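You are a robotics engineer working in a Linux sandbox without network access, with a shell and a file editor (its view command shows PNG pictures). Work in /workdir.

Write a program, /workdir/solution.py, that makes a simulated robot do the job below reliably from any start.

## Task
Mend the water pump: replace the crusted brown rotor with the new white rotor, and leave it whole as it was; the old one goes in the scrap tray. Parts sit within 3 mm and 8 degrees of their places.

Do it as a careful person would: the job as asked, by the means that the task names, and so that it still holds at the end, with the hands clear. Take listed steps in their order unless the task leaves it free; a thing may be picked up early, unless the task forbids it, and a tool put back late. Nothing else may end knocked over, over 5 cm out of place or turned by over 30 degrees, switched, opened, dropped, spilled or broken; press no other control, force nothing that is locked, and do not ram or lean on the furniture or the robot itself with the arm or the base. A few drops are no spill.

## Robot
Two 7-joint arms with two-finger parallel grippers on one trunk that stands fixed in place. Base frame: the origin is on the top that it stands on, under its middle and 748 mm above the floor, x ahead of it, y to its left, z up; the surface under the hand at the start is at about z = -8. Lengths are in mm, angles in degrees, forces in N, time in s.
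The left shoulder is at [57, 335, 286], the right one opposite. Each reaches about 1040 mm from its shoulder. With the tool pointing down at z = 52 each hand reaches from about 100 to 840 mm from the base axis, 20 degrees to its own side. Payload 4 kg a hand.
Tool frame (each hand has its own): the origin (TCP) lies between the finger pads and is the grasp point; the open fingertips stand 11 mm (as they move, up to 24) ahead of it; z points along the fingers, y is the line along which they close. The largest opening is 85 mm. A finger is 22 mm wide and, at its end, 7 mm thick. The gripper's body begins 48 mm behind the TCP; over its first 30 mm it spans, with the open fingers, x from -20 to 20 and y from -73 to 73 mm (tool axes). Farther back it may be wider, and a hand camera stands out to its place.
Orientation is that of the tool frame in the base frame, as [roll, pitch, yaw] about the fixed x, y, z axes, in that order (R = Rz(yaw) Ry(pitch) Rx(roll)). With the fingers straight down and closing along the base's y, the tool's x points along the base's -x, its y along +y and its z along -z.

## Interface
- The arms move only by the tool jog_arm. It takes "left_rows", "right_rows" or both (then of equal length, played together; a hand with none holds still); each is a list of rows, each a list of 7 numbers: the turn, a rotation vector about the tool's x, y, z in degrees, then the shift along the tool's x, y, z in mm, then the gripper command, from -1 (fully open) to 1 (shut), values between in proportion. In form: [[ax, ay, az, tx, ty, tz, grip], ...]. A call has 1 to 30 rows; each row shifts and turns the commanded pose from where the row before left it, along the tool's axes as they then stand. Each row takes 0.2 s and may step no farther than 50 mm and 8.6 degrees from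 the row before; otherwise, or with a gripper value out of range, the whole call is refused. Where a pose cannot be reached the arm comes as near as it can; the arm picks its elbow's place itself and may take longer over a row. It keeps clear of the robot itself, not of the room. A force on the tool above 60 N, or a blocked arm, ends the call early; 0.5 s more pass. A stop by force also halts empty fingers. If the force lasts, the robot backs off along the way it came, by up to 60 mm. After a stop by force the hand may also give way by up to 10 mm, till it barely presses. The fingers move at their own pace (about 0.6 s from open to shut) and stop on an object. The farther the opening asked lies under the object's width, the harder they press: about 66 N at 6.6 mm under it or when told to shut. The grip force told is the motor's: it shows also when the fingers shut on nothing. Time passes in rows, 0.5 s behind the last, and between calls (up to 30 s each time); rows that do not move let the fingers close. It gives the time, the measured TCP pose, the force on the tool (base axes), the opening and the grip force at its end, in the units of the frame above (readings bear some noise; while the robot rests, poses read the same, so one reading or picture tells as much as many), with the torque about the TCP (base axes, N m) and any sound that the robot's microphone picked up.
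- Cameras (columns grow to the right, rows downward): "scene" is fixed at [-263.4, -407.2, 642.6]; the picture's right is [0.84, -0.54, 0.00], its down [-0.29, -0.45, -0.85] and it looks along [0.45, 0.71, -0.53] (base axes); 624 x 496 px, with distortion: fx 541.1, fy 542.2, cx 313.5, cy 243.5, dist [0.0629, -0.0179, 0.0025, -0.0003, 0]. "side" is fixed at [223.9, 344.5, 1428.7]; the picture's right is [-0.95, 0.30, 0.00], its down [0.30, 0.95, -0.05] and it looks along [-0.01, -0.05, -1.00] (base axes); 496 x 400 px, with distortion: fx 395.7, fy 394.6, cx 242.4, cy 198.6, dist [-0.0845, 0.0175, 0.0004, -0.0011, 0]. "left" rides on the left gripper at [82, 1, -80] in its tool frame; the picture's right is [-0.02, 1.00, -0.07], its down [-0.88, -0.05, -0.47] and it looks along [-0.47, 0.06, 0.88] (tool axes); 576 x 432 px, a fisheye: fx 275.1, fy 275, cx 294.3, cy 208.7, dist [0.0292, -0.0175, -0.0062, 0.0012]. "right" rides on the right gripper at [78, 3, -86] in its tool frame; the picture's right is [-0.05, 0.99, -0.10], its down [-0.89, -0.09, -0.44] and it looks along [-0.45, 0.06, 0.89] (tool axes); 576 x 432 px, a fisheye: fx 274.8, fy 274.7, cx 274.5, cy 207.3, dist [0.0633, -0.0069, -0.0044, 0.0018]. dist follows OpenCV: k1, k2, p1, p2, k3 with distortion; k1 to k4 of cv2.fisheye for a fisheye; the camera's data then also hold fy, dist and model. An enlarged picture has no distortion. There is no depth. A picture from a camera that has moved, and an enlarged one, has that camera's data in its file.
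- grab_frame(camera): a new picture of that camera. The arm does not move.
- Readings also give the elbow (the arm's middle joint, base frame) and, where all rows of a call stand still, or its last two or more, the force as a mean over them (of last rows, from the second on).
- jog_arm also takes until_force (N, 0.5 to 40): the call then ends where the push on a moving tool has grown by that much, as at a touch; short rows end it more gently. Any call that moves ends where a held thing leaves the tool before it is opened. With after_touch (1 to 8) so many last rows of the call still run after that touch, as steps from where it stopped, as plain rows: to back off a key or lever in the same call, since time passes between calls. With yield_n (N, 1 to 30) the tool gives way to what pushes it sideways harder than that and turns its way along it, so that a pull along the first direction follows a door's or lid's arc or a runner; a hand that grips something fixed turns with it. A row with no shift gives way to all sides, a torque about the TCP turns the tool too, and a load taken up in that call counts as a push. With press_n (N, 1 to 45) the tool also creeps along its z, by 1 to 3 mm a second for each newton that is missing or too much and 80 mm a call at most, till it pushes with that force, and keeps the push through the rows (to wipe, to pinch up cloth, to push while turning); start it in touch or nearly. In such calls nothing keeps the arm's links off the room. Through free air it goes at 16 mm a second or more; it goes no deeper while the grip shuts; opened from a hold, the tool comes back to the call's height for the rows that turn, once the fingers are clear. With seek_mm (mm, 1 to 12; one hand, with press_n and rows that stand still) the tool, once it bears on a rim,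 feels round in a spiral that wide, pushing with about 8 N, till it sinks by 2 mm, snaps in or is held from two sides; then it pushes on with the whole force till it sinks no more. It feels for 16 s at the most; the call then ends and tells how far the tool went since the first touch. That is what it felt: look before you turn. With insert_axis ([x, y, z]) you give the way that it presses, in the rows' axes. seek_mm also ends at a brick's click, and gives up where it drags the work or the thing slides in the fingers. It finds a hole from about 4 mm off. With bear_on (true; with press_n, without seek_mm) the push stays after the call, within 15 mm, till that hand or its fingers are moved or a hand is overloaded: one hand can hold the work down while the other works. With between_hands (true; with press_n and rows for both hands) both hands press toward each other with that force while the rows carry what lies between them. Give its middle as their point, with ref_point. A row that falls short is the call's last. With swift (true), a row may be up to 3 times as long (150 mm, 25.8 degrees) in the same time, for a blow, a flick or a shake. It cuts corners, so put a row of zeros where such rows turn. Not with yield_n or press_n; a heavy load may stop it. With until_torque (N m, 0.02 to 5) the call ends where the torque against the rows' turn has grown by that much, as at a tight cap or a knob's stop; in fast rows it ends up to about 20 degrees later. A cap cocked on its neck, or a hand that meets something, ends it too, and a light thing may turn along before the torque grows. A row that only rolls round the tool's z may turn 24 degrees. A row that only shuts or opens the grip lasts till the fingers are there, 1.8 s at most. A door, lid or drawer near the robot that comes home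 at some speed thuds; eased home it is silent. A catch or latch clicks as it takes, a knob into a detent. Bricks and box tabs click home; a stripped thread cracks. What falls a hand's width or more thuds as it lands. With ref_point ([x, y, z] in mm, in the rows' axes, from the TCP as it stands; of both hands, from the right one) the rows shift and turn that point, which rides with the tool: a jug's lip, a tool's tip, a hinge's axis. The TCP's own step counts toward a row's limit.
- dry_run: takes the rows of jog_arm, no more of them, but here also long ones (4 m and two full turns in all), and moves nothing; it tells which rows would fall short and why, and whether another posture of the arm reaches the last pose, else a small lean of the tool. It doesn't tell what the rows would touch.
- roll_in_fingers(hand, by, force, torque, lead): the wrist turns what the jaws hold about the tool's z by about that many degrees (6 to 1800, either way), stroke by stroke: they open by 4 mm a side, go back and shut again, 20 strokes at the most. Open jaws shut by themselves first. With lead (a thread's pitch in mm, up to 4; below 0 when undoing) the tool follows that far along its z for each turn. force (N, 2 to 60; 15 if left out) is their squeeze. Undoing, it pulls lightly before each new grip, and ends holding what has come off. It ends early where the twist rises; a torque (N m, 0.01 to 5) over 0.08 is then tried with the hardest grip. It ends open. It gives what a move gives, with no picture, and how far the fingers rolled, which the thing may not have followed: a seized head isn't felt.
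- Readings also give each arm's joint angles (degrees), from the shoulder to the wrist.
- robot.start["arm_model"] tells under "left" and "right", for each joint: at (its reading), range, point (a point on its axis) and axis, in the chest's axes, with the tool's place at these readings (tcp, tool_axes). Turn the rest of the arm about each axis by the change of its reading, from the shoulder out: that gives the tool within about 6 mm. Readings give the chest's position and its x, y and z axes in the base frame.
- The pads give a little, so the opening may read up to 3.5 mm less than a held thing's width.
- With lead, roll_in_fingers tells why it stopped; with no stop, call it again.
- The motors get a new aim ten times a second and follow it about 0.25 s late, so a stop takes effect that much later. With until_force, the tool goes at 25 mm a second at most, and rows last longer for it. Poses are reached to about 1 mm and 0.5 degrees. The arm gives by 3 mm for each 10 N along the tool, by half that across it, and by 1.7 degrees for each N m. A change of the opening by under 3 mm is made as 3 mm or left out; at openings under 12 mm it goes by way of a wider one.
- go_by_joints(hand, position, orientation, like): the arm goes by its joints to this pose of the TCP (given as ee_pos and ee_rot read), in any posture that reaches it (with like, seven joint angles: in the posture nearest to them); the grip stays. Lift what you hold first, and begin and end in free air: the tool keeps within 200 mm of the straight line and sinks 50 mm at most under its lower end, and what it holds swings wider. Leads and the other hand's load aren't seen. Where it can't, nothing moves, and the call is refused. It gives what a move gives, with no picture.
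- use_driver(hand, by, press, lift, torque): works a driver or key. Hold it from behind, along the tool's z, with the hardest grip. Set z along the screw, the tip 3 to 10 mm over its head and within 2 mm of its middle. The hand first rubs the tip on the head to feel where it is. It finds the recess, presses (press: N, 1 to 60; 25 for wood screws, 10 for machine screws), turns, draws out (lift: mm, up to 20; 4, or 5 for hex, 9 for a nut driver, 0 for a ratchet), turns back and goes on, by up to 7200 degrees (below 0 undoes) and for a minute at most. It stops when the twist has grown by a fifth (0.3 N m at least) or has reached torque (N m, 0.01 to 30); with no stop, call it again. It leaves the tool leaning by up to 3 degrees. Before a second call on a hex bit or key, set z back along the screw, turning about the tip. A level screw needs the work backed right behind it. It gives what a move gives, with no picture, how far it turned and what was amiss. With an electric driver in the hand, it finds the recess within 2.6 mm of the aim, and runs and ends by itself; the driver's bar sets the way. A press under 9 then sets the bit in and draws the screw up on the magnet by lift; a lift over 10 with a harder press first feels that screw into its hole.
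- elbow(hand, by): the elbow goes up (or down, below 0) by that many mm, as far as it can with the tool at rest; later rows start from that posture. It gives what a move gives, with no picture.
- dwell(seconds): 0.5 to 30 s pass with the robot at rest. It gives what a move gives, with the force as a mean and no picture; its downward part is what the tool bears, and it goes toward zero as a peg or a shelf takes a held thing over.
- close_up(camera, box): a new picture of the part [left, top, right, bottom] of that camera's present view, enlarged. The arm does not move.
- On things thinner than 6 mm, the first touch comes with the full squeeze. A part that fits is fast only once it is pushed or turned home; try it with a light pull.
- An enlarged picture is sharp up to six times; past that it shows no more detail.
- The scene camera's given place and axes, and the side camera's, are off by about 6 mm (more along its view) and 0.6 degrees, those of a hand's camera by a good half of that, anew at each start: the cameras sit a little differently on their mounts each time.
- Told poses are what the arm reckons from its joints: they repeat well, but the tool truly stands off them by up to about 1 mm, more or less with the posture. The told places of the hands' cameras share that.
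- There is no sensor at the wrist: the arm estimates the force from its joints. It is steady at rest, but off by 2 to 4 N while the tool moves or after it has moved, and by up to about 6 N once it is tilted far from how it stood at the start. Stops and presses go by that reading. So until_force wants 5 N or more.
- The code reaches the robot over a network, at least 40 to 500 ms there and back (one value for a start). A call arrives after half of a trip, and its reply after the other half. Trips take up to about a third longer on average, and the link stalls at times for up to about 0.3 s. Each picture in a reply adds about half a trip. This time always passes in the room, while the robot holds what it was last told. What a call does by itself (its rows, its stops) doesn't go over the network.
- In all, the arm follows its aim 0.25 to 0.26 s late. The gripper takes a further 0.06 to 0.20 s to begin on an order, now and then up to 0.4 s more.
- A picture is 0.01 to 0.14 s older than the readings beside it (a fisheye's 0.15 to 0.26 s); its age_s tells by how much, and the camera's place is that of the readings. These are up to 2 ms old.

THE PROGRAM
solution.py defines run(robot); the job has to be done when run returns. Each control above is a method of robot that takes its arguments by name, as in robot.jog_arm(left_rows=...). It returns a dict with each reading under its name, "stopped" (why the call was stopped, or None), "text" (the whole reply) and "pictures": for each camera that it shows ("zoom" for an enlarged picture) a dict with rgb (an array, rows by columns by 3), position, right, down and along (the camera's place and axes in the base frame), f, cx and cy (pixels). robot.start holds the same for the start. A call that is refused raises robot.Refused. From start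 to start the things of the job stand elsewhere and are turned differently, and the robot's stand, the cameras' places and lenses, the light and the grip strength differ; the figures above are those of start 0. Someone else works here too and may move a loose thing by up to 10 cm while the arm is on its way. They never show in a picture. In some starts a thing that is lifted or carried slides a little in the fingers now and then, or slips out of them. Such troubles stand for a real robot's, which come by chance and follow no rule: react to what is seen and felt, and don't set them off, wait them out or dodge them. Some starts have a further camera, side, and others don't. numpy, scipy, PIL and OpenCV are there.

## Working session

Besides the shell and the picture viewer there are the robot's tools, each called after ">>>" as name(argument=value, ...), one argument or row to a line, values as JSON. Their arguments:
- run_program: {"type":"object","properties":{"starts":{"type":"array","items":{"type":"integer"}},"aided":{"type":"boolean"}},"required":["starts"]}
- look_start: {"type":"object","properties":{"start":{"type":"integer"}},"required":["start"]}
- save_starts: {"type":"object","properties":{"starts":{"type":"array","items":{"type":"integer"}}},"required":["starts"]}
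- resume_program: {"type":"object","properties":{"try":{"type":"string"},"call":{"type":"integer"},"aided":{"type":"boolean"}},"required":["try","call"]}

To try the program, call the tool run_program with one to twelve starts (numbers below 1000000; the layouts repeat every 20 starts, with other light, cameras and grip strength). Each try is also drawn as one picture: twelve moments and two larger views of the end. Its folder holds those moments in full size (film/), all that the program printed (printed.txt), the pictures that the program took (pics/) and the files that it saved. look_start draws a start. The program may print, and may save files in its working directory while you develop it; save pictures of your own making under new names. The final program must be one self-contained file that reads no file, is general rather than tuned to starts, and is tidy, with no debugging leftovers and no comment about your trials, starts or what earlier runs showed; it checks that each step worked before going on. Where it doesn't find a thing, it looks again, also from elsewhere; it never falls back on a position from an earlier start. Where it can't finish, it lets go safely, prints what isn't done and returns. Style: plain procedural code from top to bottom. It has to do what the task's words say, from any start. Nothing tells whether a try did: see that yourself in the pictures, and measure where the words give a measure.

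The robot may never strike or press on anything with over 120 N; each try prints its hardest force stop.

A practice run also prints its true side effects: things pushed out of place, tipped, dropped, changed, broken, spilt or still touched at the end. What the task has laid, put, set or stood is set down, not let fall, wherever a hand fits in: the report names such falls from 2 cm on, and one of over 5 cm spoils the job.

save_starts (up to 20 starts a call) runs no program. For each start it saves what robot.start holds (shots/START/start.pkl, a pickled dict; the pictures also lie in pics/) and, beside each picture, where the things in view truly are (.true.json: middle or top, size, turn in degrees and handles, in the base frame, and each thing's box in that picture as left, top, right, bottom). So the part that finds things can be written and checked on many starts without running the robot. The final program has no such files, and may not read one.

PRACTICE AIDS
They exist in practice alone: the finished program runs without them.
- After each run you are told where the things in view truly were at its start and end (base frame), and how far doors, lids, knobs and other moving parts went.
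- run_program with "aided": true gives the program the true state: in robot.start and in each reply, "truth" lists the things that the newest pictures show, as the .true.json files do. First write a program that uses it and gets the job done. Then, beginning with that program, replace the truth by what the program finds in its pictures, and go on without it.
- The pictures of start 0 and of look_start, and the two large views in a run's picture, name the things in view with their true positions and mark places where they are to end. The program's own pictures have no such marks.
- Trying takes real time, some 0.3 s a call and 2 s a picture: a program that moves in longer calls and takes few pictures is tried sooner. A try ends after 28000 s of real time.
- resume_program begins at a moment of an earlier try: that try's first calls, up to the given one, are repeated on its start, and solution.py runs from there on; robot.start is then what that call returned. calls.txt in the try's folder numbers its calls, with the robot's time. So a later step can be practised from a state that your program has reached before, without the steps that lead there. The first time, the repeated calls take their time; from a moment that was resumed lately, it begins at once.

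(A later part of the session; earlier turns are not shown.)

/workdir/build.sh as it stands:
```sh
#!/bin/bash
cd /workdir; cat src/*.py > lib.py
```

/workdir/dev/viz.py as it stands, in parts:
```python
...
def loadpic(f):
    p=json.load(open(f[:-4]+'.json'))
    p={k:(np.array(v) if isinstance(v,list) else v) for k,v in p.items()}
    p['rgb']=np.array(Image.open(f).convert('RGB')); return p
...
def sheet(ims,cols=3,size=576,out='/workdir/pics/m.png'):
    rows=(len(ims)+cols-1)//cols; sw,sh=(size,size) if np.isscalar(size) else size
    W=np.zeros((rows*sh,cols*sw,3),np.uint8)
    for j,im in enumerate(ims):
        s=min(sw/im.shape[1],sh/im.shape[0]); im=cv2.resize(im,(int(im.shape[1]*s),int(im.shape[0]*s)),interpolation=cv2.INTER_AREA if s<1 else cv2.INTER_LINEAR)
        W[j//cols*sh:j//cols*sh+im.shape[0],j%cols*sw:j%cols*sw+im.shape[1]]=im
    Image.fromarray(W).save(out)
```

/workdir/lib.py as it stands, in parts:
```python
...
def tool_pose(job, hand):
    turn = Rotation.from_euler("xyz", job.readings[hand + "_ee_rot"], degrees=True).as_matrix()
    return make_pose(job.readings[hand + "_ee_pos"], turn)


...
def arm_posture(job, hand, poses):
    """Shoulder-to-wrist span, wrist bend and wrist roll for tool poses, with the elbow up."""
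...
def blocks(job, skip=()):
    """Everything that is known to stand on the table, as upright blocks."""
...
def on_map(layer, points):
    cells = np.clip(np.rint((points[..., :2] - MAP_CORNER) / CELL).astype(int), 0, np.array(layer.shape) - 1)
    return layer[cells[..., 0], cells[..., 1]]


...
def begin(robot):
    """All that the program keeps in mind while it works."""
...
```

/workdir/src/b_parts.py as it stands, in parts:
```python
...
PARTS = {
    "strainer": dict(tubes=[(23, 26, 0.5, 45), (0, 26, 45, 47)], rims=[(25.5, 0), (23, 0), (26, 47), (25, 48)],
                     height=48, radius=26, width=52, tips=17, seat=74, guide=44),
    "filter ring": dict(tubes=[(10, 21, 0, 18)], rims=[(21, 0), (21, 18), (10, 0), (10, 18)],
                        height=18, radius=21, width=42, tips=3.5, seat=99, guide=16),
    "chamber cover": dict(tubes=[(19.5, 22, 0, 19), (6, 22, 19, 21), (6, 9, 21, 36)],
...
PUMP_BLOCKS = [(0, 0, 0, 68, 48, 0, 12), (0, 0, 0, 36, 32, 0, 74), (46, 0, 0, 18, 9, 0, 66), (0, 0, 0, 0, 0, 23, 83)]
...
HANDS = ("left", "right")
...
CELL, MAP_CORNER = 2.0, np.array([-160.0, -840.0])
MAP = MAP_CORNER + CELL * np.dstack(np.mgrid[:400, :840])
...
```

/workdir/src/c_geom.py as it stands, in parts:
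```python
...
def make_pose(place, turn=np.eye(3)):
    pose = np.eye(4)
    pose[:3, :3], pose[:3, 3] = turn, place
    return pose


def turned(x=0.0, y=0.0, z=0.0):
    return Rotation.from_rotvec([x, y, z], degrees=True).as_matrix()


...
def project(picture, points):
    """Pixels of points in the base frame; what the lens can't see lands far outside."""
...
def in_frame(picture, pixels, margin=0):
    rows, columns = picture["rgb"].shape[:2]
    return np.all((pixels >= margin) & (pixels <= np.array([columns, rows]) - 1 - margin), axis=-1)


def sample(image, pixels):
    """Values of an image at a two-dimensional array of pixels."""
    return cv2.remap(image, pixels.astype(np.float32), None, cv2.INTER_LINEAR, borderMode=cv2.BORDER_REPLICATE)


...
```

```bash
cd /workdir; tail -n 80 solution.py | head -100; cat dev/viz.py; cat mont.py; ls runs/008_start40 runs/008_start40/pics runs/007_start3; ls shots/0 shots/0/pics
```

```text
    """Go to the target if there is a way; tells whether there was."""
    way = route(job, hand, target, onward)
    if way:
        jog(job, hand, way + [target])
        settle(job, hand, target, 2.5)
    return bool(way)


def step_aside(job, hand):
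    """Take a hand up and out to its own side, away from the other one's work."""
    side = np.sign(job.shoulder[hand][1])
    out = 500 if job.pump is None else np.clip(side * job.pump[1, 3] + 480, 400, 620)
    place = np.array([350, side * out, 390])
    if np.linalg.norm(tool_pose(job, hand)[:3, 3] - place) < 20:
        return
    now = yaw_and_swing(job.aim[hand])[0]
    poses = [pointing_down(place, now + turn) for turn in (0, 45, -45, 90, -90, 180)]
    if not any(in_reach(job, hand, [pose]) and travel(job, hand, pose) for pose in poses):
        raise Mishap(f"the {hand} hand can't get out of the way")


def other(hand):
    return HANDS[1 - HANDS.index(hand)]


# ---------------------------------------------------------------- taking pictures

def as_mounted(job, hand, picture):
    return dict(remounted(picture, job.mount[hand]), tool=tool_pose(job, hand), opening=gap(job, hand))


def hand_camera(job, hand, tool):
    """The data of a hand's camera with the tool at a pose."""
    lens, first_tool = job.lens[hand]
    carried = tool @ np.linalg.inv(first_tool)
    right, down, along = (carried[:3, :3] @ camera_axes(lens)).T
    return remounted(dict(lens, position=apply(carried, lens["position"]), right=right, down=down, along=along),
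                     job.mount[hand])


def wide_picture(job, hand):
    return as_mounted(job, hand, call(job, "grab_frame", camera=hand)["pictures"][hand])


def close_picture(job, hand, place, radius):
    """An enlarged picture of what lies round a place, or None where that is out of view."""
    camera = hand_camera(job, hand, tool_pose(job, hand))
    pixel = project(camera, place)
    if not in_frame(camera, pixel, 6):
        return None
    half = max(radius * camera["f"] / np.linalg.norm(place - camera["position"]), 36)
    size = camera["rgb"].shape[1::-1]
    box = np.clip([pixel - half, pixel + half], 0, size).astype(int).ravel().tolist()
    return with_edges(as_mounted(job, hand, call(job, "close_up", camera=hand, box=box)["pictures"]["zoom"]))


def begin(robot):
    """All that the program keeps in mind while it works."""
    job = SimpleNamespace(robot=robot, readings=dict(robot.start), heard="", aim={}, opening={}, lens={}, mount={},
                          shoulder={}, roll_sign={}, held={}, loose={}, last_seen={}, seats={}, pump=None, tray=None,
                          fitted=[*LAYERS, "old rotor"], table=-5.0, seen=np.zeros(MAP.shape[:2], bool),
                          clutter=np.zeros(MAP.shape[:2], bool), relief=np.full(MAP.shape[:2], -200.0))
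    chest = make_pose(robot.start["chest position"], np.array(robot.start["chest axes"]).T)
    for hand in HANDS:
        arm = robot.start["arm_model"][hand]
        job.aim[hand], job.opening[hand], job.mount[hand] = tool_pose(job, hand), 85, np.zeros(6)
        job.shoulder[hand] = apply(chest, [*arm["point"][0][:2], arm["point"][1][2]])
        job.roll_sign[hand] = -np.sign(np.dot(arm["axis"][6], arm["tool_axes"][2]))
        job.lens[hand] = robot.start["pictures"].get(hand) or wide_picture(job, hand), job.aim[hand]
    return job


import pickle
def run(robot):
    job=begin(robot); out=[]
    for hand,place,yaw in [('left',(330,520,380),180),('right',(270,-40,350),180),('right',(280,150,350),200),('right',(380,-200,350),150),('left',(180,580,350),-90)]:
        ok=travel(job,hand,pointing_down(place,yaw))
        print(hand,place,ok,job.readings[hand+'_joint angles'],[float(np.round(a[0])) for a in arm_posture(job,hand,[tool_pose(job,hand)])])
        out.append(wide_picture(job,hand))
    pickle.dump((out,job.shoulder),open('survey.pkl','wb'))
import sys,json,pickle,glob
sys.path.insert(0,'/workdir')
from lib import *
import lib
from PIL import Image
np.set_printoptions(precision=2,suppress=True,linewidth=170)
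def loadpic(f):
    p=json.load(open(f[:-4]+'.json'))
    p={k:(np.array(v) if isinstance(v,list) else v) for k,v in p.items()}
    p['rgb']=np.array(Image.open(f).convert('RGB')); return p
def draw(part,pose,pic,txt='',gain=1.0,up=1):
    im=np.clip(pic['rgb']*gain,0,255).astype(np.uint8)
    if up>1: im=cv2.resize(im,None,fx=up,fy=up,interpolation=cv2.INTER_CUBIC)
    if pose is not None:
        pts,n,f,cl=nearest_edges(part,pose,pic,0.4)
        for u,c in zip(project(pic,apply(pose,pts)),cl):
            cv2.circle(im,(int(round(((u[0]+.5)*up-.5)*16)),int(round(((u[1]+.5)*up-.5)*16))),20,(0,255,255) if c>0.4 else (255,0,0),-1,cv2.LINE_AA,4)
    cv2.putText(im,txt,(4,26),0,0.8,(255,255,0),2)
    return im
def sheet(ims,cols=3,size=576,out='/workdir/pics/m.png'):
    rows=(len(ims)+cols-1)//cols; sw,sh=(size,size) if np.isscalar(size) else size
    W=np.zeros((rows*sh,cols*sw,3),np.uint8)
    for j,im in enumerate(ims):
        s=min(sw/im.shape[1],sh/im.shape[0]); im=cv2.resize(im,(int(im.shape[1]*s),int(im.shape[0]*s)),interpolation=cv2.INTER_AREA if s<1 else cv2.INTER_LINEAR)
        W[j//cols*sh:j//cols*sh+im.shape[0],j%cols*sw:j%cols*sw+im.shape[1]]=im
    Image.fromarray(W).save(out)
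import sys
from PIL import Image, ImageDraw
import os
def mont(files,out,cols=3,size=(576,576),rot=0):
    rows=(len(files)+cols-1)//cols
    W=Image.new('RGB',(size[0]*cols,size[1]*rows))
    d=ImageDraw.Draw(W)
    for j,f in enumerate(files):
        im=Image.open(f).convert('RGB')
        if rot: im=im.rotate(rot)
        s=min(size[0]/im.width,size[1]/im.height)
        im=im.resize((int(im.width*s),int(im.height*s)),Image.LANCZOS)
        W.paste(im,((j%cols)*size[0],(j//cols)*size[1]))
        d.text(((j%cols)*size[0]+3,(j//cols)*size[1]+3),'/'.join(f.split('/')[-3:]).replace('/pics',''),fill=(255,255,0))
    W.save(out)
if __name__=='__main__':
    cols=int(sys.argv[1]); w,h=map(int,sys.argv[2].split('x'))
    mont(sys.argv[3:],'/workdir/pics/m.png',cols,(w,h))
runs/007_start3:
calls.txt
film
film.png
pics
printed.txt
solution.py
z01.pkl
z02.pkl
z03.pkl
z04.pkl
z05.pkl
z06.pkl

runs/008_start40:
calls.txt
film
film.png
pics
printed.txt
solution.py
survey.pkl

runs/008_start40/pics:
000_left.json
000_left.png
000_right.json
000_right.png
000_scene.json
000_scene.png
000_side.json
000_side.png
003_left.json
003_left.png
006_right.json
006_right.png
010_right.json
010_right.png
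013_right.json
013_right.png
018_left.json
018_left.png
shots/0:
pics
start.pkl

shots/0/pics:
000_left.json
000_left.png
000_left.true.json
000_right.json
000_right.png
000_right.true.json
000_scene.json
000_scene.png
000_scene.true.json
000_side.json
000_side.png
000_side.true.json
```

View /workdir/start0/pics/000_scene.png

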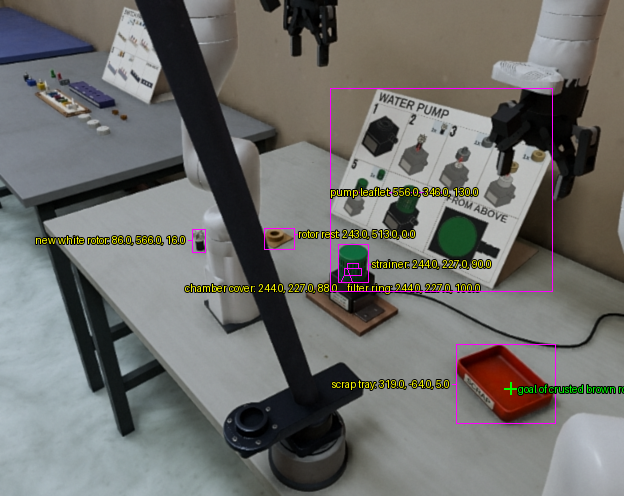

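```bash
cd /workdir; python mont.py 5 400x318 $(for i in $(seq 0 19); do echo shots/$i/pics/000_scene.png; done); cp pics/m.png pics/m1.png; python mont.py 4 480x360 runs/008_start40/pics/0{00,03,18}_left.png runs/008_start40/pics/0{00,06,10,13}_right.png runs/008_start40/pics/000_side.png; cat shots/0/pics/000_scene.true.json | head -c 1800; cat dev/base.py
```

```text
{"time_s": 0.0, "things": [{"name": "new white rotor", "centre": [86.0, 566.0, 16.0], "size": [28.0, 28.0, 48.0], "yaw": 37.0, "tilt": 0, "foot_top_z": [-8.0, 40.0], "box": [192, 229, 205, 252]}, {"name": "filter ring", "centre": [244.0, 227.0, 100.0], "size": [42.0, 42.0, 18.0], "yaw": -83.0, "tilt": 0, "foot_top_z": [91.0, 109.0], "box": [347, 263, 358, 268]}, {"name": "chamber cover", "centre": [244.0, 227.0, 88.0], "size": [44.0, 44.0, 36.0], "yaw": -83.0, "tilt": 0, "foot_top_z": [70.0, 106.0], "box": [344, 268, 361, 275]}, {"name": "strainer", "centre": [244.0, 227.0, 90.0], "size": [52.0, 52.0, 48.0], "yaw": -83.0, "tilt": 0, "foot_top_z": [66.0, 114.0], "box": [338, 244, 368, 282]}, {"name": "pump scrap", "top": [319.0, -64.0, -4.0], "size": [111.0, 88.0], "yaw": -98.0}, {"name": "scrap tray", "centre": [319.0, -64.0, 5.0], "size": [117.0, 94.0, 26.0], "yaw": -98.0, "tilt": 0, "foot_top_z": [-8.0, 19.0], "box": [456, 344, 555, 423]}, {"name": "rotor rest", "centre": [243.0, 513.0, 0.0], "size": [60.0, 60.0, 16.0], "yaw": -77.0, "tilt": 0, "foot_top_z": [-8.0, 8.0], "box": [264, 228, 294, 249]}, {"name": "pump leaflet", "centre": [556.0, 346.0, 130.0], "size": [435.0, 200.0, 275.0], "yaw": -78.0, "tilt": 0, "foot_top_z": [-8.0, 267.0], "box": [330, 88, 552, 291]}]}import numpy as np, cv2
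from scipy.spatial.transform import Rotation as Rot
S={}
def note(r,tag=''):
    S.update({k:v for k,v in r.items() if k!='pictures'})
    h=S['h']
    extra=[l for l in r['text'].split('\n') if not l.startswith(('left_','right_','chest','time','right joints','left joints','stopped'))]
    extra=[e for e in extra if not e.startswith('stops so')]
    if extra or r.get('stopped') or not tag.startswith('go'): print(tag,S['time'],S[h+'_ee_pos'],S[h+'_ee_rot'],'F',S[h+'_ft_force'],'gap',S[h+'_finger_gap'],S[h+'_finger_force'],(r.get('stopped') or '').replace("the force on the tool changed by as much as was asked; the commanded pose now lies on the row's line, as far along as the tool got",'UF')[:230],extra)
    return r
def pose(h):
    return np.array(S[h+'_ee_pos'],float),Rot.from_euler('xyz',S[h+'_ee_rot'],degrees=True).as_matrix()
def down(yaw):
    return Rot.from_euler('xyz',[180,0,yaw],degrees=True).as_matrix()
def rows_to(p0,R0,p1,R1,w,step=40,turn=8):
    rv=Rot.from_matrix(R0.T@R1).as_rotvec(degrees=True)
    n=max(1,int(np.ceil(np.linalg.norm(p1-p0)/step)),int(np.ceil(np.linalg.norm(rv)/turn)))
    rows=[];R=R0
    for i in range(n):
        rows.append([*map(float,rv/n),*map(float,R.T@(p1-p0)/n),float(np.clip(1-2*w/85,-1,1))])
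        R=R@Rot.from_rotvec(rv/n,degrees=True).as_matrix()
    return rows
def go(robot,p,R,w,step=40,tag='go',**kw):
    h=S['h'];p0,R0=S.get('cmd'+h) or pose(h)
    S['cmd'+h]=(np.array(p,float),R)
    rows=rows_to(p0,R0,np.array(p,float),R,w,step)
    for i in range(0,len(rows),30):
        r=note(robot.jog_arm(**{h+'_rows':rows[i:i+30]},**kw),tag+str(np.round(p,1)))
        if r['stopped']:
            d=(np.array(p,float)-p0);d/=np.linalg.norm(d)+1e-9
            S['cmd'+h]=(p0+d*((pose(h)[0]-p0)@d),R) if "row's line" in r['stopped'] else pose(h)
            break
    return r
def grip(robot,w,n=1,**kw):
    return note(robot.jog_arm(**{S['h']+'_rows':[[0,0,0,0,0,0,float(np.clip(1-2*w/85,-1,1))]]*n},**kw),'grip%g'%w)
def project(c,P):
    q=(np.atleast_2d(P)-c['position'])@np.array([c['right'],c['down'],c['along']]).T
    if c.get('model')=='fisheye':
        r=np.hypot(q[:,0],q[:,1])+1e-9;t=np.arctan2(r,q[:,2]);k=c['dist']
        s=t*(1+k[0]*t**2+k[1]*t**4+k[2]*t**6+k[3]*t**8)/r
        x,y=q[:,0]*s,q[:,1]*s
    else:
        x,y=q[:,0]/q[:,2],q[:,1]/q[:,2]
        if 'dist' in c:
            k=c['dist'];r2=x*x+y*y;s=1+k[0]*r2+k[1]*r2**2+k[4]*r2**3
            x,y=x*s+2*k[2]*x*y+k[3]*(r2+2*x*x),y*s+k[2]*(r2+2*y*y)+2*k[3]*x*y
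    return np.stack([c['cx']+c['f']*x,c['cy']+c.get('fy',c['f'])*y],1)
def zoom(robot,cam,P,rad):
    c=robot.grab_frame(camera=cam)['pictures'][cam]
    u=project(c,np.array(P,float))[0];s=rad*c['f']/np.linalg.norm(np.array(P)-c['position'])
    try:
        r=robot.close_up(camera=cam,box=[max(0,int(u[0]-s)),max(0,int(u[1]-s)),min(c['rgb'].shape[1],int(u[0]+s)),min(c['rgb'].shape[0],int(u[1]+s))])
        import pickle; S['nz']=S.get('nz',0)+1; pickle.dump((r['pictures']['zoom'],r.get('truth'),dict(S)),open('z%02d.pkl'%S['nz'],'wb'))
        print('zoom',S['nz'],[(t['name'][:5],t.get('centre'),t.get('yaw'),t.get('tilt')) for t in r.get('truth',[]) if t['name'] not in('pump leaflet','pump scrap','scrap tray','rotor rest')])
    except robot.Refused as e: print('refused',e)
def truth(name):
    for t in S.get('truth',[]):
        if t['name']==name: return t

def tr(tag=''):
    print('TRUTH',tag,[(t['name'],t.get('centre'),t.get('yaw'),t.get('tilt')) for t in S.get('truth',[]) if t['name'] not in('pump leaflet','pump scrap','rotor rest')])
```

View /workdir/pics/m1.png

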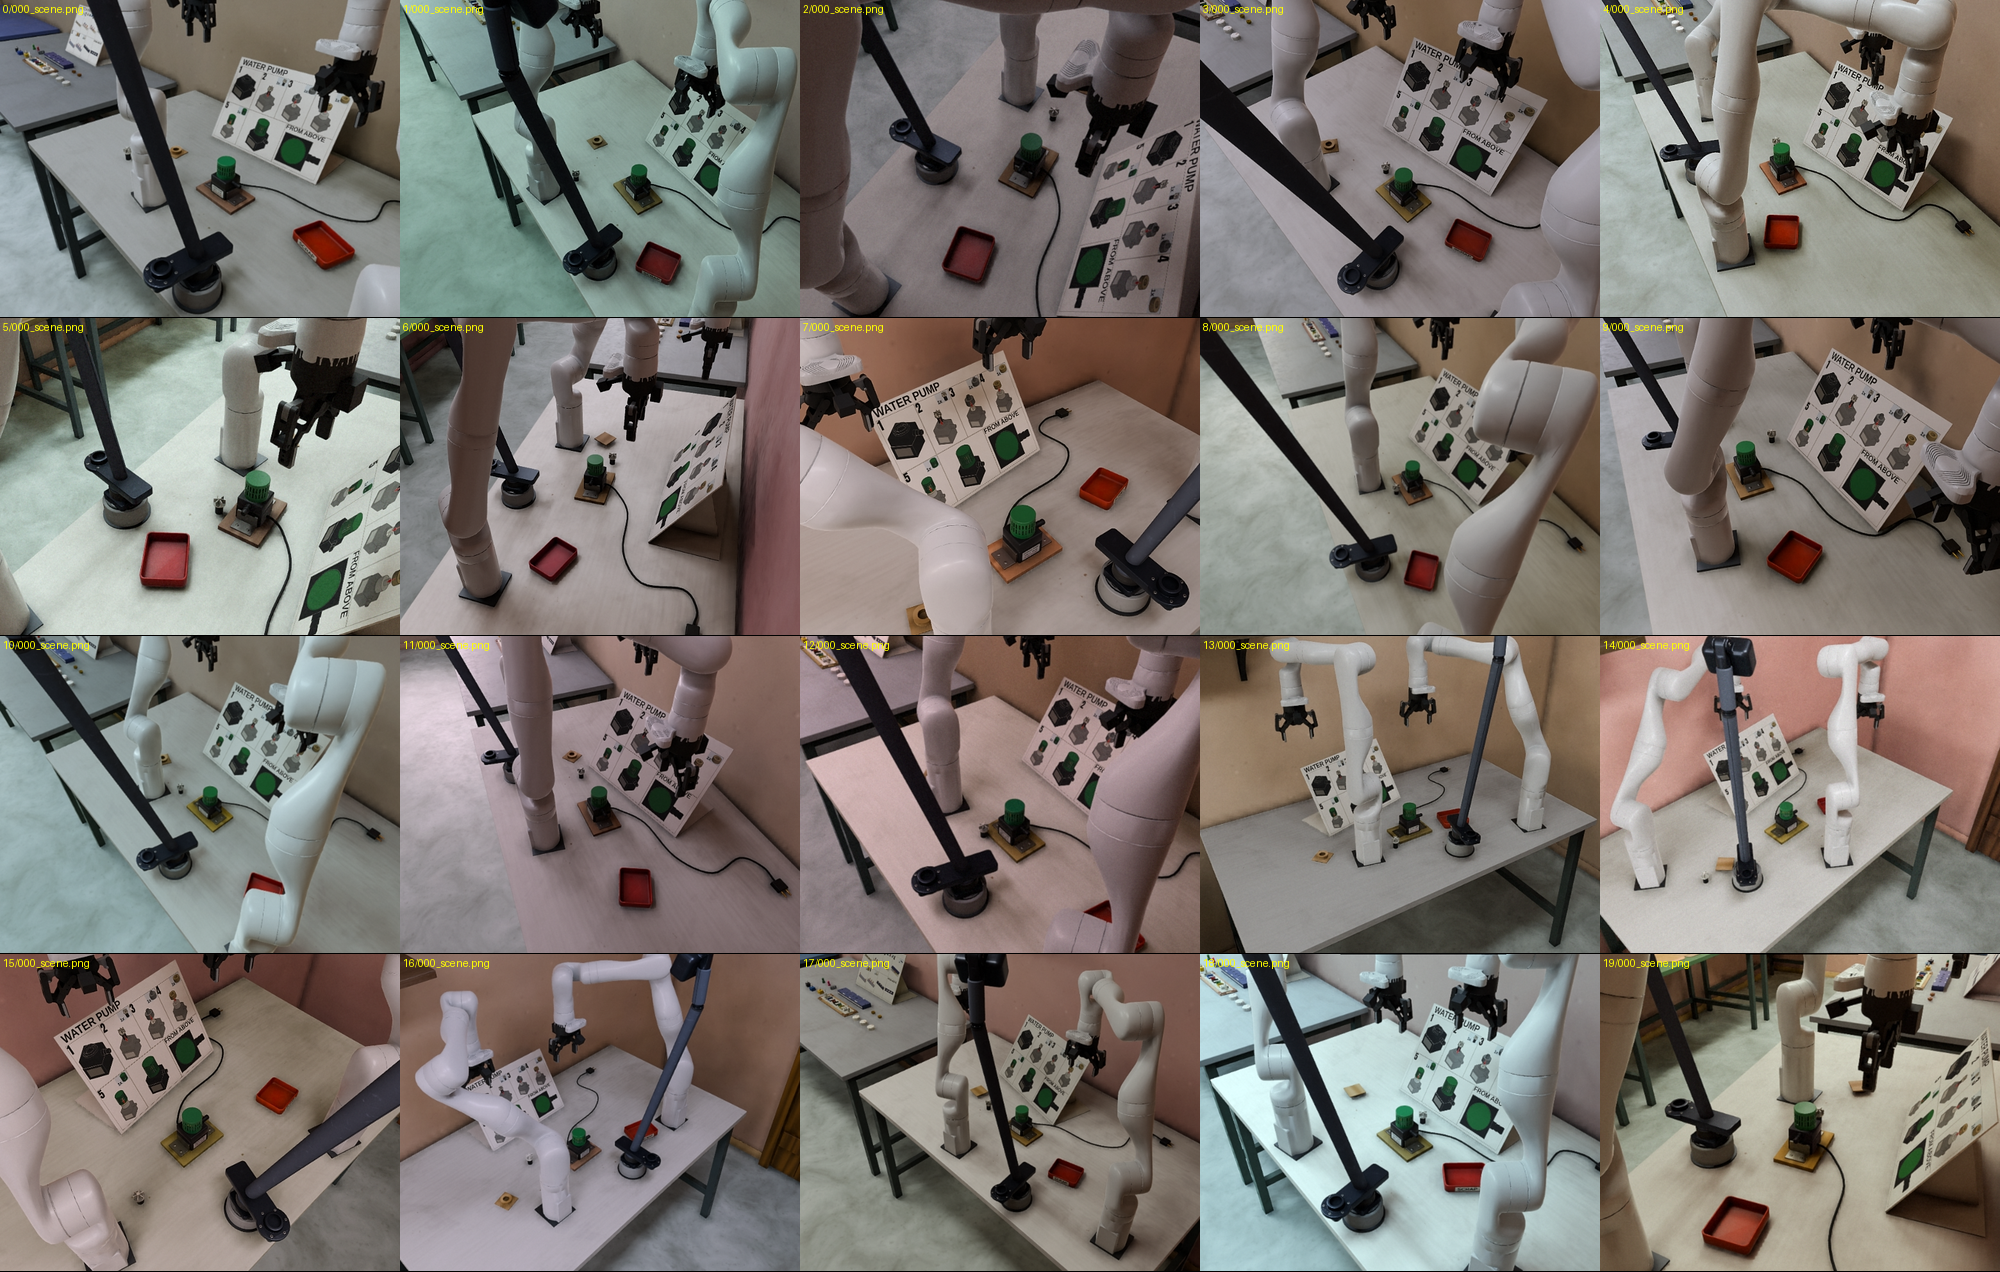

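View /workdir/pics/m.png

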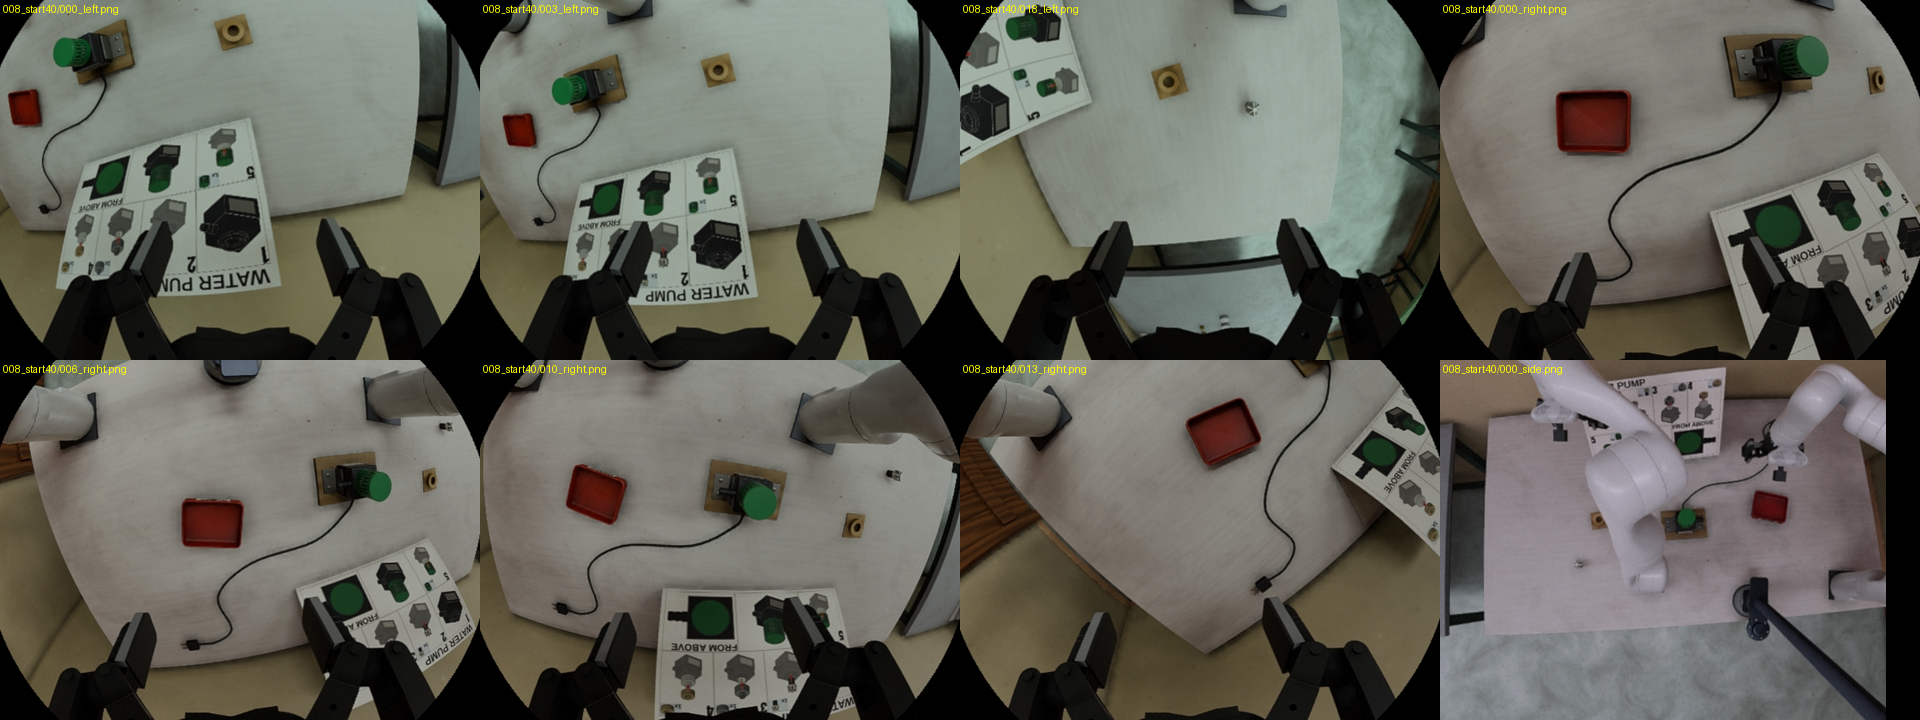

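```bash
cd /workdir; cat > dev/t5.py <<'E'
from viz import *
class R: pass
for n in range(20):
    s=pickle.load(open(f'/workdir/shots/{n}/start.pkl','rb')); r=R(); r.start=s
    job=begin(r)
    if n==0: print(s['arm_model']['left']['range'], s.keys())
    o=f'{n:2d}'
    for h in HANDS:
        o+=f" | {np.round(s[h+'_ee_pos']).astype(int)} {s[h+'_ee_rot'][2]:.0f} q{np.round(s[h+'_joint angles']).astype(int)} r{arm_posture(job,h,[tool_pose(job,h)])[2][0]:.0f}"
    print(o)
print(job.roll_sign, job.shoulder)
E
cd dev; python t5.py; cat ../runs/008_start44/printed.txt ../runs/008_start52/printed.txt; cat ../runs/008_start44/calls.txt | cut -c1-200 | head -30
```

```text
[[-175.0, 175.0], [-126.0, 126.0], [-175.0, 175.0], [2.0, 145.0], [-175.0, 175.0], [-117.0, 117.0], [-175.0, 175.0]] dict_keys(['stopped', 'text', 'time', 'left_ee_pos', 'left_ee_rot', 'left_ft_force', 'left_torque', 'left_finger_gap', 'left_finger_force', 'left_joint angles', 'left_elbow', 'right_ee_pos', 'right_ee_rot', 'right_ft_force', 'right_torque', 'right_finger_gap', 'right_finger_force', 'right_joint angles', 'right_elbow', 'chest position', 'chest axes', 'pictures', 'arm_model'])
 0 | [321 488 390] 180 q[ -32   -1    0   92    0   89 -148] r149 | [376   4 310] 180 q[ 47  21   0  80   0  79 134] r133
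 1 | [425 522 344] 180 q[  -8   14   27   84   -6   83 -145] r152 | [376  10 374] -180 q[ 48  21   2  68  -1  91 134] r133
 2 | [371 492 338] 180 q[  -6    5   24   96   -2   80 -150] r153 | [376   6 354] 180 q[ 48  20   2  73  -1  87 134] r133
 3 | [464 434 309] 180 q[  17   18   44   89  -12   78 -152] r166 | [376  10 377] 180 q[ 47  21   1  68   0  91 133] r133
 4 | [543   9 292] -180 q[ 28  40 -14  52   9  89 141] r-146 | [ 437 -449  365] 180 q[  29   17   65   85  -15   88 -145] r-162
 5 | [401 558 344] -180 q[ -12   14   29   85   -7   83 -139] r146 | [369  74 352] 180 q[ 54  27   4  62  -2  90 129] r127
 6 | [499 431 309] -180 q[  23   26   57   83  -22   82 -146] r167 | [375 -30 373] -180 q[ 42  17  -2  74   0  89 136] r136
 7 | [413 354 296] -180 q[116 -42  77 102  40  89 136] r176 | [376  16 360] 180 q[ 48  22   1  70   0  89 133] r132
 8 | [377 501 397] 180 q[  -4    6   29   84   -3   90 -148] r151 | [373  51 350] 180 q[ 51  25   0  66   0  89 130] r129
 9 | [541 -52 316] -180 q[ 38  46  -1  35   1  99 141] r-142 | [ 434 -615  316] 180 q[ -24   23   22   77   -8   82 -135] r-143
10 | [442 608 297] 180 q[ -18   24   27   80  -11   79 -134] r144 | [376   9 363] -180 q[ 48  21   2  71  -1  89 134] r133
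11 | [459 -20 388] 180 q[ 40  32  -1  49   1 100 138] r-139 | [ 378 -456  307] 180 q[  10    6   35  102   -3   74 -154] r-158
12 | [404 479 294] -180 q[   3   11   33   98   -6   72 -149] r157 | [376 -19 315] 180 q[ 42  19  -3  82   1  79 135] r135
13 | [332 507 388] -180 q[ -25    1    8   90    0   88 -147] r147 | [375  32 370] -180 q[ 54  23   9  66  -4  91 134] r131
14 | [543  -5 340] -180 q[ 34  41   0  40   0  99 145] r-145 | [ 446 -510  315] 180 q[   5   18   42   87  -13   79 -142] r-155
15 | [426 172 374] 180 q[ -2  14 -34  80   8  88 149] r-157 | [ 423 -179  356] -180 q[-20  20 -60  84  17  86 140] r157
16 | [416 350 348] -180 q[116 -38  75  94  37  96 140] r177 | [376 -20 330] 180 q[ 43  18  -1  80   0  82 135] r136
17 | [387 584 328] -180 q[ -22   15   22   86   -5   80 -136] r142 | [376   9 336] -180 q[ 47  21   0  75   0  84 133] r133
18 | [389 245 295] 180 q[-46  28 -89 101  29  80 132] r-165 | [373 -46 380] 180 q[ 43  15   2  76   0  90 138] r138
19 | [418 467 372] -180 q[  26   14   61   86  -12   88 -145] r159 | [376  13 302] 180 q[ 47  22   0  80   0  78 133] r133
{'left': np.float64(-1.0), 'right': np.float64(1.0)} {'left': array([ 59.87, 330.01, 285.9 ]), 'right': array([  59.93, -329.99,  285.9 ])}
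left (330, 520, 380) False [27.0, 24.4, -13.3, 64.9, 5.4, 91.2, 141.0] [622.0, 91.0, -145.0]
right (270, -40, 350) True [169.7, -16.6, 100.0, 93.2, 16.4, 84.1, 108.9] [518.0, 82.0, 126.0]
right (280, 150, 350) False [169.7, -16.6, 100.0, 93.2, 16.4, 84.1, 108.9] [518.0, 82.0, 126.0]
right (380, -200, 350) True [132.5, -12.6, 99.0, 95.4, 12.6, 82.7, 115.0] [508.0, 81.0, 128.0]
left (180, 580, 350) True [-16.9, -7.8, 41.7, 103.9, 5.2, 81.9, 147.6] [466.0, 82.0, -155.0]
left (330, 520, 380) False [109.7, -36.0, 73.4, 94.7, 34.6, 95.7, 144.0] [511.0, 82.0, 174.0]
right (270, -40, 350) True [51.7, 6.4, -2.4, 91.7, 0.2, 81.8, 126.0] [517.0, 82.0, 126.0]
right (280, 150, 350) True [61.8, 30.9, -6.9, 57.2, 3.5, 92.1, 132.1] [647.0, 92.0, 134.0]
right (380, -200, 350) True [29.7, 4.4, 8.6, 94.0, -0.7, 81.6, 128.9] [509.0, 82.0, 128.0]
left (180, 580, 350) True [43.2, -39.1, 58.4, 104.3, 32.8, 97.4, 103.2] [465.0, 82.0, -154.0]
1 0.2 s grab_frame
2 0.3 s dry_run
3 3.0 s jog_arm
4 3.1 s grab_frame
5 3.2 s dry_run
6 3.3 s dry_run
7 3.4 s dry_run
8 3.5 s dry_run
9 3.5 s dry_run
10 3.6 s dry_run
11 3.7 s dry_run
12 3.7 s dry_run
13 3.8 s dry_run
14 3.9 s dry_run
15 4.0 s dry_run
16 4.1 s dry_run
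17 4.1 s grab_frame
18 4.2 s dry_run
19 6.6 s jog_arm
20 6.7 s grab_frame
21 6.8 s dry_run
22 11.6 s jog_arm
23 11.6 s grab_frame
```

```bash
cd /workdir; cat > src/g_map.py <<'E'
# ---------------------------------------------------------------- mapping the table

def disc(radius):
    cells = int(radius / CELL)
    return cv2.getStructuringElement(cv2.MORPH_ELLIPSE, (2 * cells + 1,) * 2)


def morphed(mask, operation, radius):
    return cv2.morphologyEx(mask.astype(np.uint8), operation, disc(radius)) > 0


def depth_in(mask):
    return cv2.distanceTransform(np.pad(mask, 1).astype(np.uint8), cv2.DIST_L2, 5)[1:-1, 1:-1] * CELL


def blobs(mask, least, most):
    """The places covered by each patch of the mask whose area lies in a range, the largest first."""
    _, labels, stats, _ = cv2.connectedComponentsWithStats(mask.astype(np.uint8), connectivity=4)
    areas = stats[:, cv2.CC_STAT_AREA] * CELL ** 2
    return [labels == i for i in np.argsort(-areas) if i and least <= areas[i] <= most]


def top_view(job, picture, height=0):
    """The picture laid on the map at a height: colours as log ratios to the table's, and where it shows any."""
    points = np.dstack([MAP, np.full(MAP.shape[:2], job.table + height)])
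    pixels = project(picture, points)
    shown = in_frame(picture, pixels, 2)
    if "tool" in picture:
        rays = (points - picture["position"]) @ picture["tool"][:3, :3]
        shown &= rays[..., 0] > -0.55 * rays[..., 2]
    colours = sample(np.log(picture["rgb"].astype(np.float32) + 8), pixels)
    near = np.linalg.norm(MAP[shown] - [200, 0], axis=1)
    return colours - np.median(colours[shown][near <= np.percentile(near, 45)], axis=0), shown


def hidden_by(job, picture, things, margin=0):
    """The part of the map that blocks hide from a camera."""
    mask = np.zeros(MAP.shape[:2], np.uint8)
    foot, height = np.array(picture["position"][:2]), picture["position"][2] - job.table
    a = np.radians(np.arange(5, 360, 10))
    circle = np.c_[np.cos(a), np.sin(a)]
    for x, y, yaw, length, width, rounding, top in things:
        rim = (np.sign(circle) * [length, width] + circle * (rounding + margin)) @ turned(z=yaw)[:2, :2].T + [x, y]
        corners = np.vstack([rim, foot + (rim - foot) * height / max(height - top, 0.05 * height)])
        cv2.fillConvexPoly(mask, cv2.convexHull(np.rint((corners - MAP_CORNER) / CELL).astype(np.int32)[:, ::-1]), 1)
    return mask > 0


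def bare_table(tint, shown):
    """Where a top view shows the plain table."""
    smooth = cv2.GaussianBlur(tint, (0, 0), 1.0)
    rough = cv2.morphologyEx(smooth, cv2.MORPH_GRADIENT, disc(3)).max(2) > 0.1
    plain = shown & ~rough & (np.ptp(smooth, axis=2) < 0.22) & (smooth.mean(2) > -0.9)
    return sum(blobs(morphed(plain, cv2.MORPH_OPEN, 6), 110 ** 2, np.inf), np.zeros(shown.shape)) > 0


def chart(job, picture):
    """Enter in the map what a wide picture shows besides the known things."""
    tint, shown = top_view(job, picture)
    bare, hidden = bare_table(tint, shown), hidden_by(job, picture, blocks(job), 8)
    job.seen |= bare & ~hidden
    job.clutter = np.where(morphed(shown, cv2.MORPH_ERODE, 6), ~bare, job.clutter) & ~hidden
    depth = depth_in(job.clutter)
    job.relief = np.where(depth > 6, 1.4 * depth, -200.0)


def green_places(job, pictures):
    """Where the strainer on the pump may be, the likeliest first."""
    votes = np.zeros(MAP.shape[:2], np.float32)
    for picture in pictures:
        tint, shown = top_view(job, picture, PARTS["strainer"]["seat"] + 28)
        green = shown & (tint[..., 1] - tint[..., ::2].max(2) > 0.2)
        for patch in blobs(morphed(green, cv2.MORPH_CLOSE, 6), 28 ** 2, 110 ** 2):
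            votes += np.exp(-(np.linalg.norm(MAP - MAP[patch].mean(0), axis=2) / 25) ** 2)
    peaks = (votes == cv2.dilate(votes, disc(30))) & (votes > 0.5)
    return MAP[peaks][np.argsort(-votes[peaks])]


def tray_in(job, picture):
    """The red tray's middle, yaw, half length and half width, or None."""
    tint, shown = top_view(job, picture, 27)
    red = shown & (tint[..., 0] - tint[..., 1] > 0.55) & (tint[..., 1] - tint[..., 2] < 0.5 * (tint[..., 0] - tint[..., 1]))
    for patch in blobs(morphed(red, cv2.MORPH_CLOSE, 6), 80 ** 2, 135 ** 2):
        (x, y), size, yaw = cv2.minAreaRect(MAP[patch].astype(np.float32))
        if 75 < min(size) and max(size) < 160:
            return x, y, yaw, size[0] / 2, size[1] / 2
    return None


def pump_yaw(job, picture, place):
    """The way that the pump's spout points, from the outline of its board and the dark spout."""
    covered = ~bare_table(*top_view(job, picture))
    light = top_view(job, picture, 58)[0].max(2)

    def score(yaw):
        board = hidden_by(job, picture, [(*place, yaw, *PUMP_BLOCKS[0][3:])], 5)
        spout = place + np.outer(np.arange(40, 60), turned(z=yaw)[:2, 0])
        return covered[board].mean() - 0.02 * on_map(light, spout).mean()

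    return max(range(-180, 180, 3), key=score)


E
./build.sh; cat > dev/t6.py <<'E'
from viz import *
import time
class R: pass
def truth(n):
    T={}
    for f in glob.glob(f'/workdir/shots/{n%20}/pics/*.true.json')+glob.glob(f'/workdir/shots/{n%20+20}/pics/*.true.json'):
        for t in json.load(open(f))['things']: T[t['name']]=t
    return T
if __name__=='__main__':
  ims=[]
  for n in (40,44,45,48,49,51,52,53,58):
    s=pickle.load(open(f'/workdir/shots/{n%20}/start.pkl','rb')); r=R(); r.start=s
    job=begin(r); pics,_=pickle.load(open(f'/workdir/runs/008_start{n}/survey.pkl','rb'))
    T=truth(n); fixed=[loadpic(f) for f in glob.glob(f'/workdir/runs/008_start{n}/pics/000_s*.png')]
    p=pics[1 if n not in(49,51) else 0]
    t=time.time()
    g=green_places(job,fixed[:1]+[p]); job.tray=tray_in(job,p); y=pump_yaw(job,p,g[0]); job.pump=make_pose([*g[0],-5],turned(z=y))
    chart(job,p)
    print(n,g[:2].tolist(),y,np.round(job.tray or 0),'|',[(T[k]['centre'][:2],T[k]['yaw']) for k in('strainer','scrap tray') if k in T],round(time.time()-t,1))
    tint,shown=top_view(job,p); im=np.clip(np.exp(tint)*170,0,255).astype(np.uint8)*shown[...,None]
    im[job.seen,1]=np.minimum(255,im[job.seen,1]*1.25); im[job.clutter,0]=255
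    ims.append(im[::-1,::-1][30:360,80:760].copy())
  sheet(ims,3,(680,330))
E
cd dev; python t6.py
```

```text
40 [[242.0, 224.0], [500.0, 372.0]] -78 [314. -73.  82.  57.  48.] | [([244.0, 227.0], -83.0), ([319.0, -64.0], -98.0)] 0.4
44 [[254.0, -68.0], [410.0, 12.0]] -75 [ 205. -293.   74.   54.   46.] | [([254.0, -65.0], -75.0), ([204.0, -301.0], -105.0)] 0.4
45 [[218.0, 192.0], [446.0, 56.0]] -84 [177. -34.  42.  44.  58.] | [([220.0, 191.0], -79.0), ([173.0, -35.0], -48.0)] 0.4
48 [[214.0, 274.0], [342.0, 492.0]] -75 [134. -66.  58.  52.  43.] | [([212.0, 263.0], -82.0), ([136.0, -65.0], -122.0)] 0.4
49 [[420.0, -98.0], [434.0, -220.0]] 156 [ 242. -385.   45.   57.   50.] | [([167.0, -94.0], -77.0), ([243.0, -393.0], -135.0)] 0.4
51 [[250.0, -288.0], [404.0, -186.0]] 33 [ 288. -549.   72.   56.   45.] | [([250.0, -278.0], -81.0), ([279.0, -564.0], -108.0)] 0.4
52 [[188.0, 130.0], [438.0, 276.0]] -75 [ 253. -203.    5.   45.   58.] | [([185.0, 130.0], -76.0), ([256.0, -206.0], -85.0)] 0.4
53 [[176.0, 134.0], [388.0, 196.0]] -66 [180. -58.  -0.  48.  52.] | [([165.0, 140.0], -76.0), ([182.0, -52.0], -90.0)] 0.4
58 [[276.0, 92.0], [492.0, 194.0]] -102 [ 258. -132.   41.   43.   60.] | [] 0.4
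```

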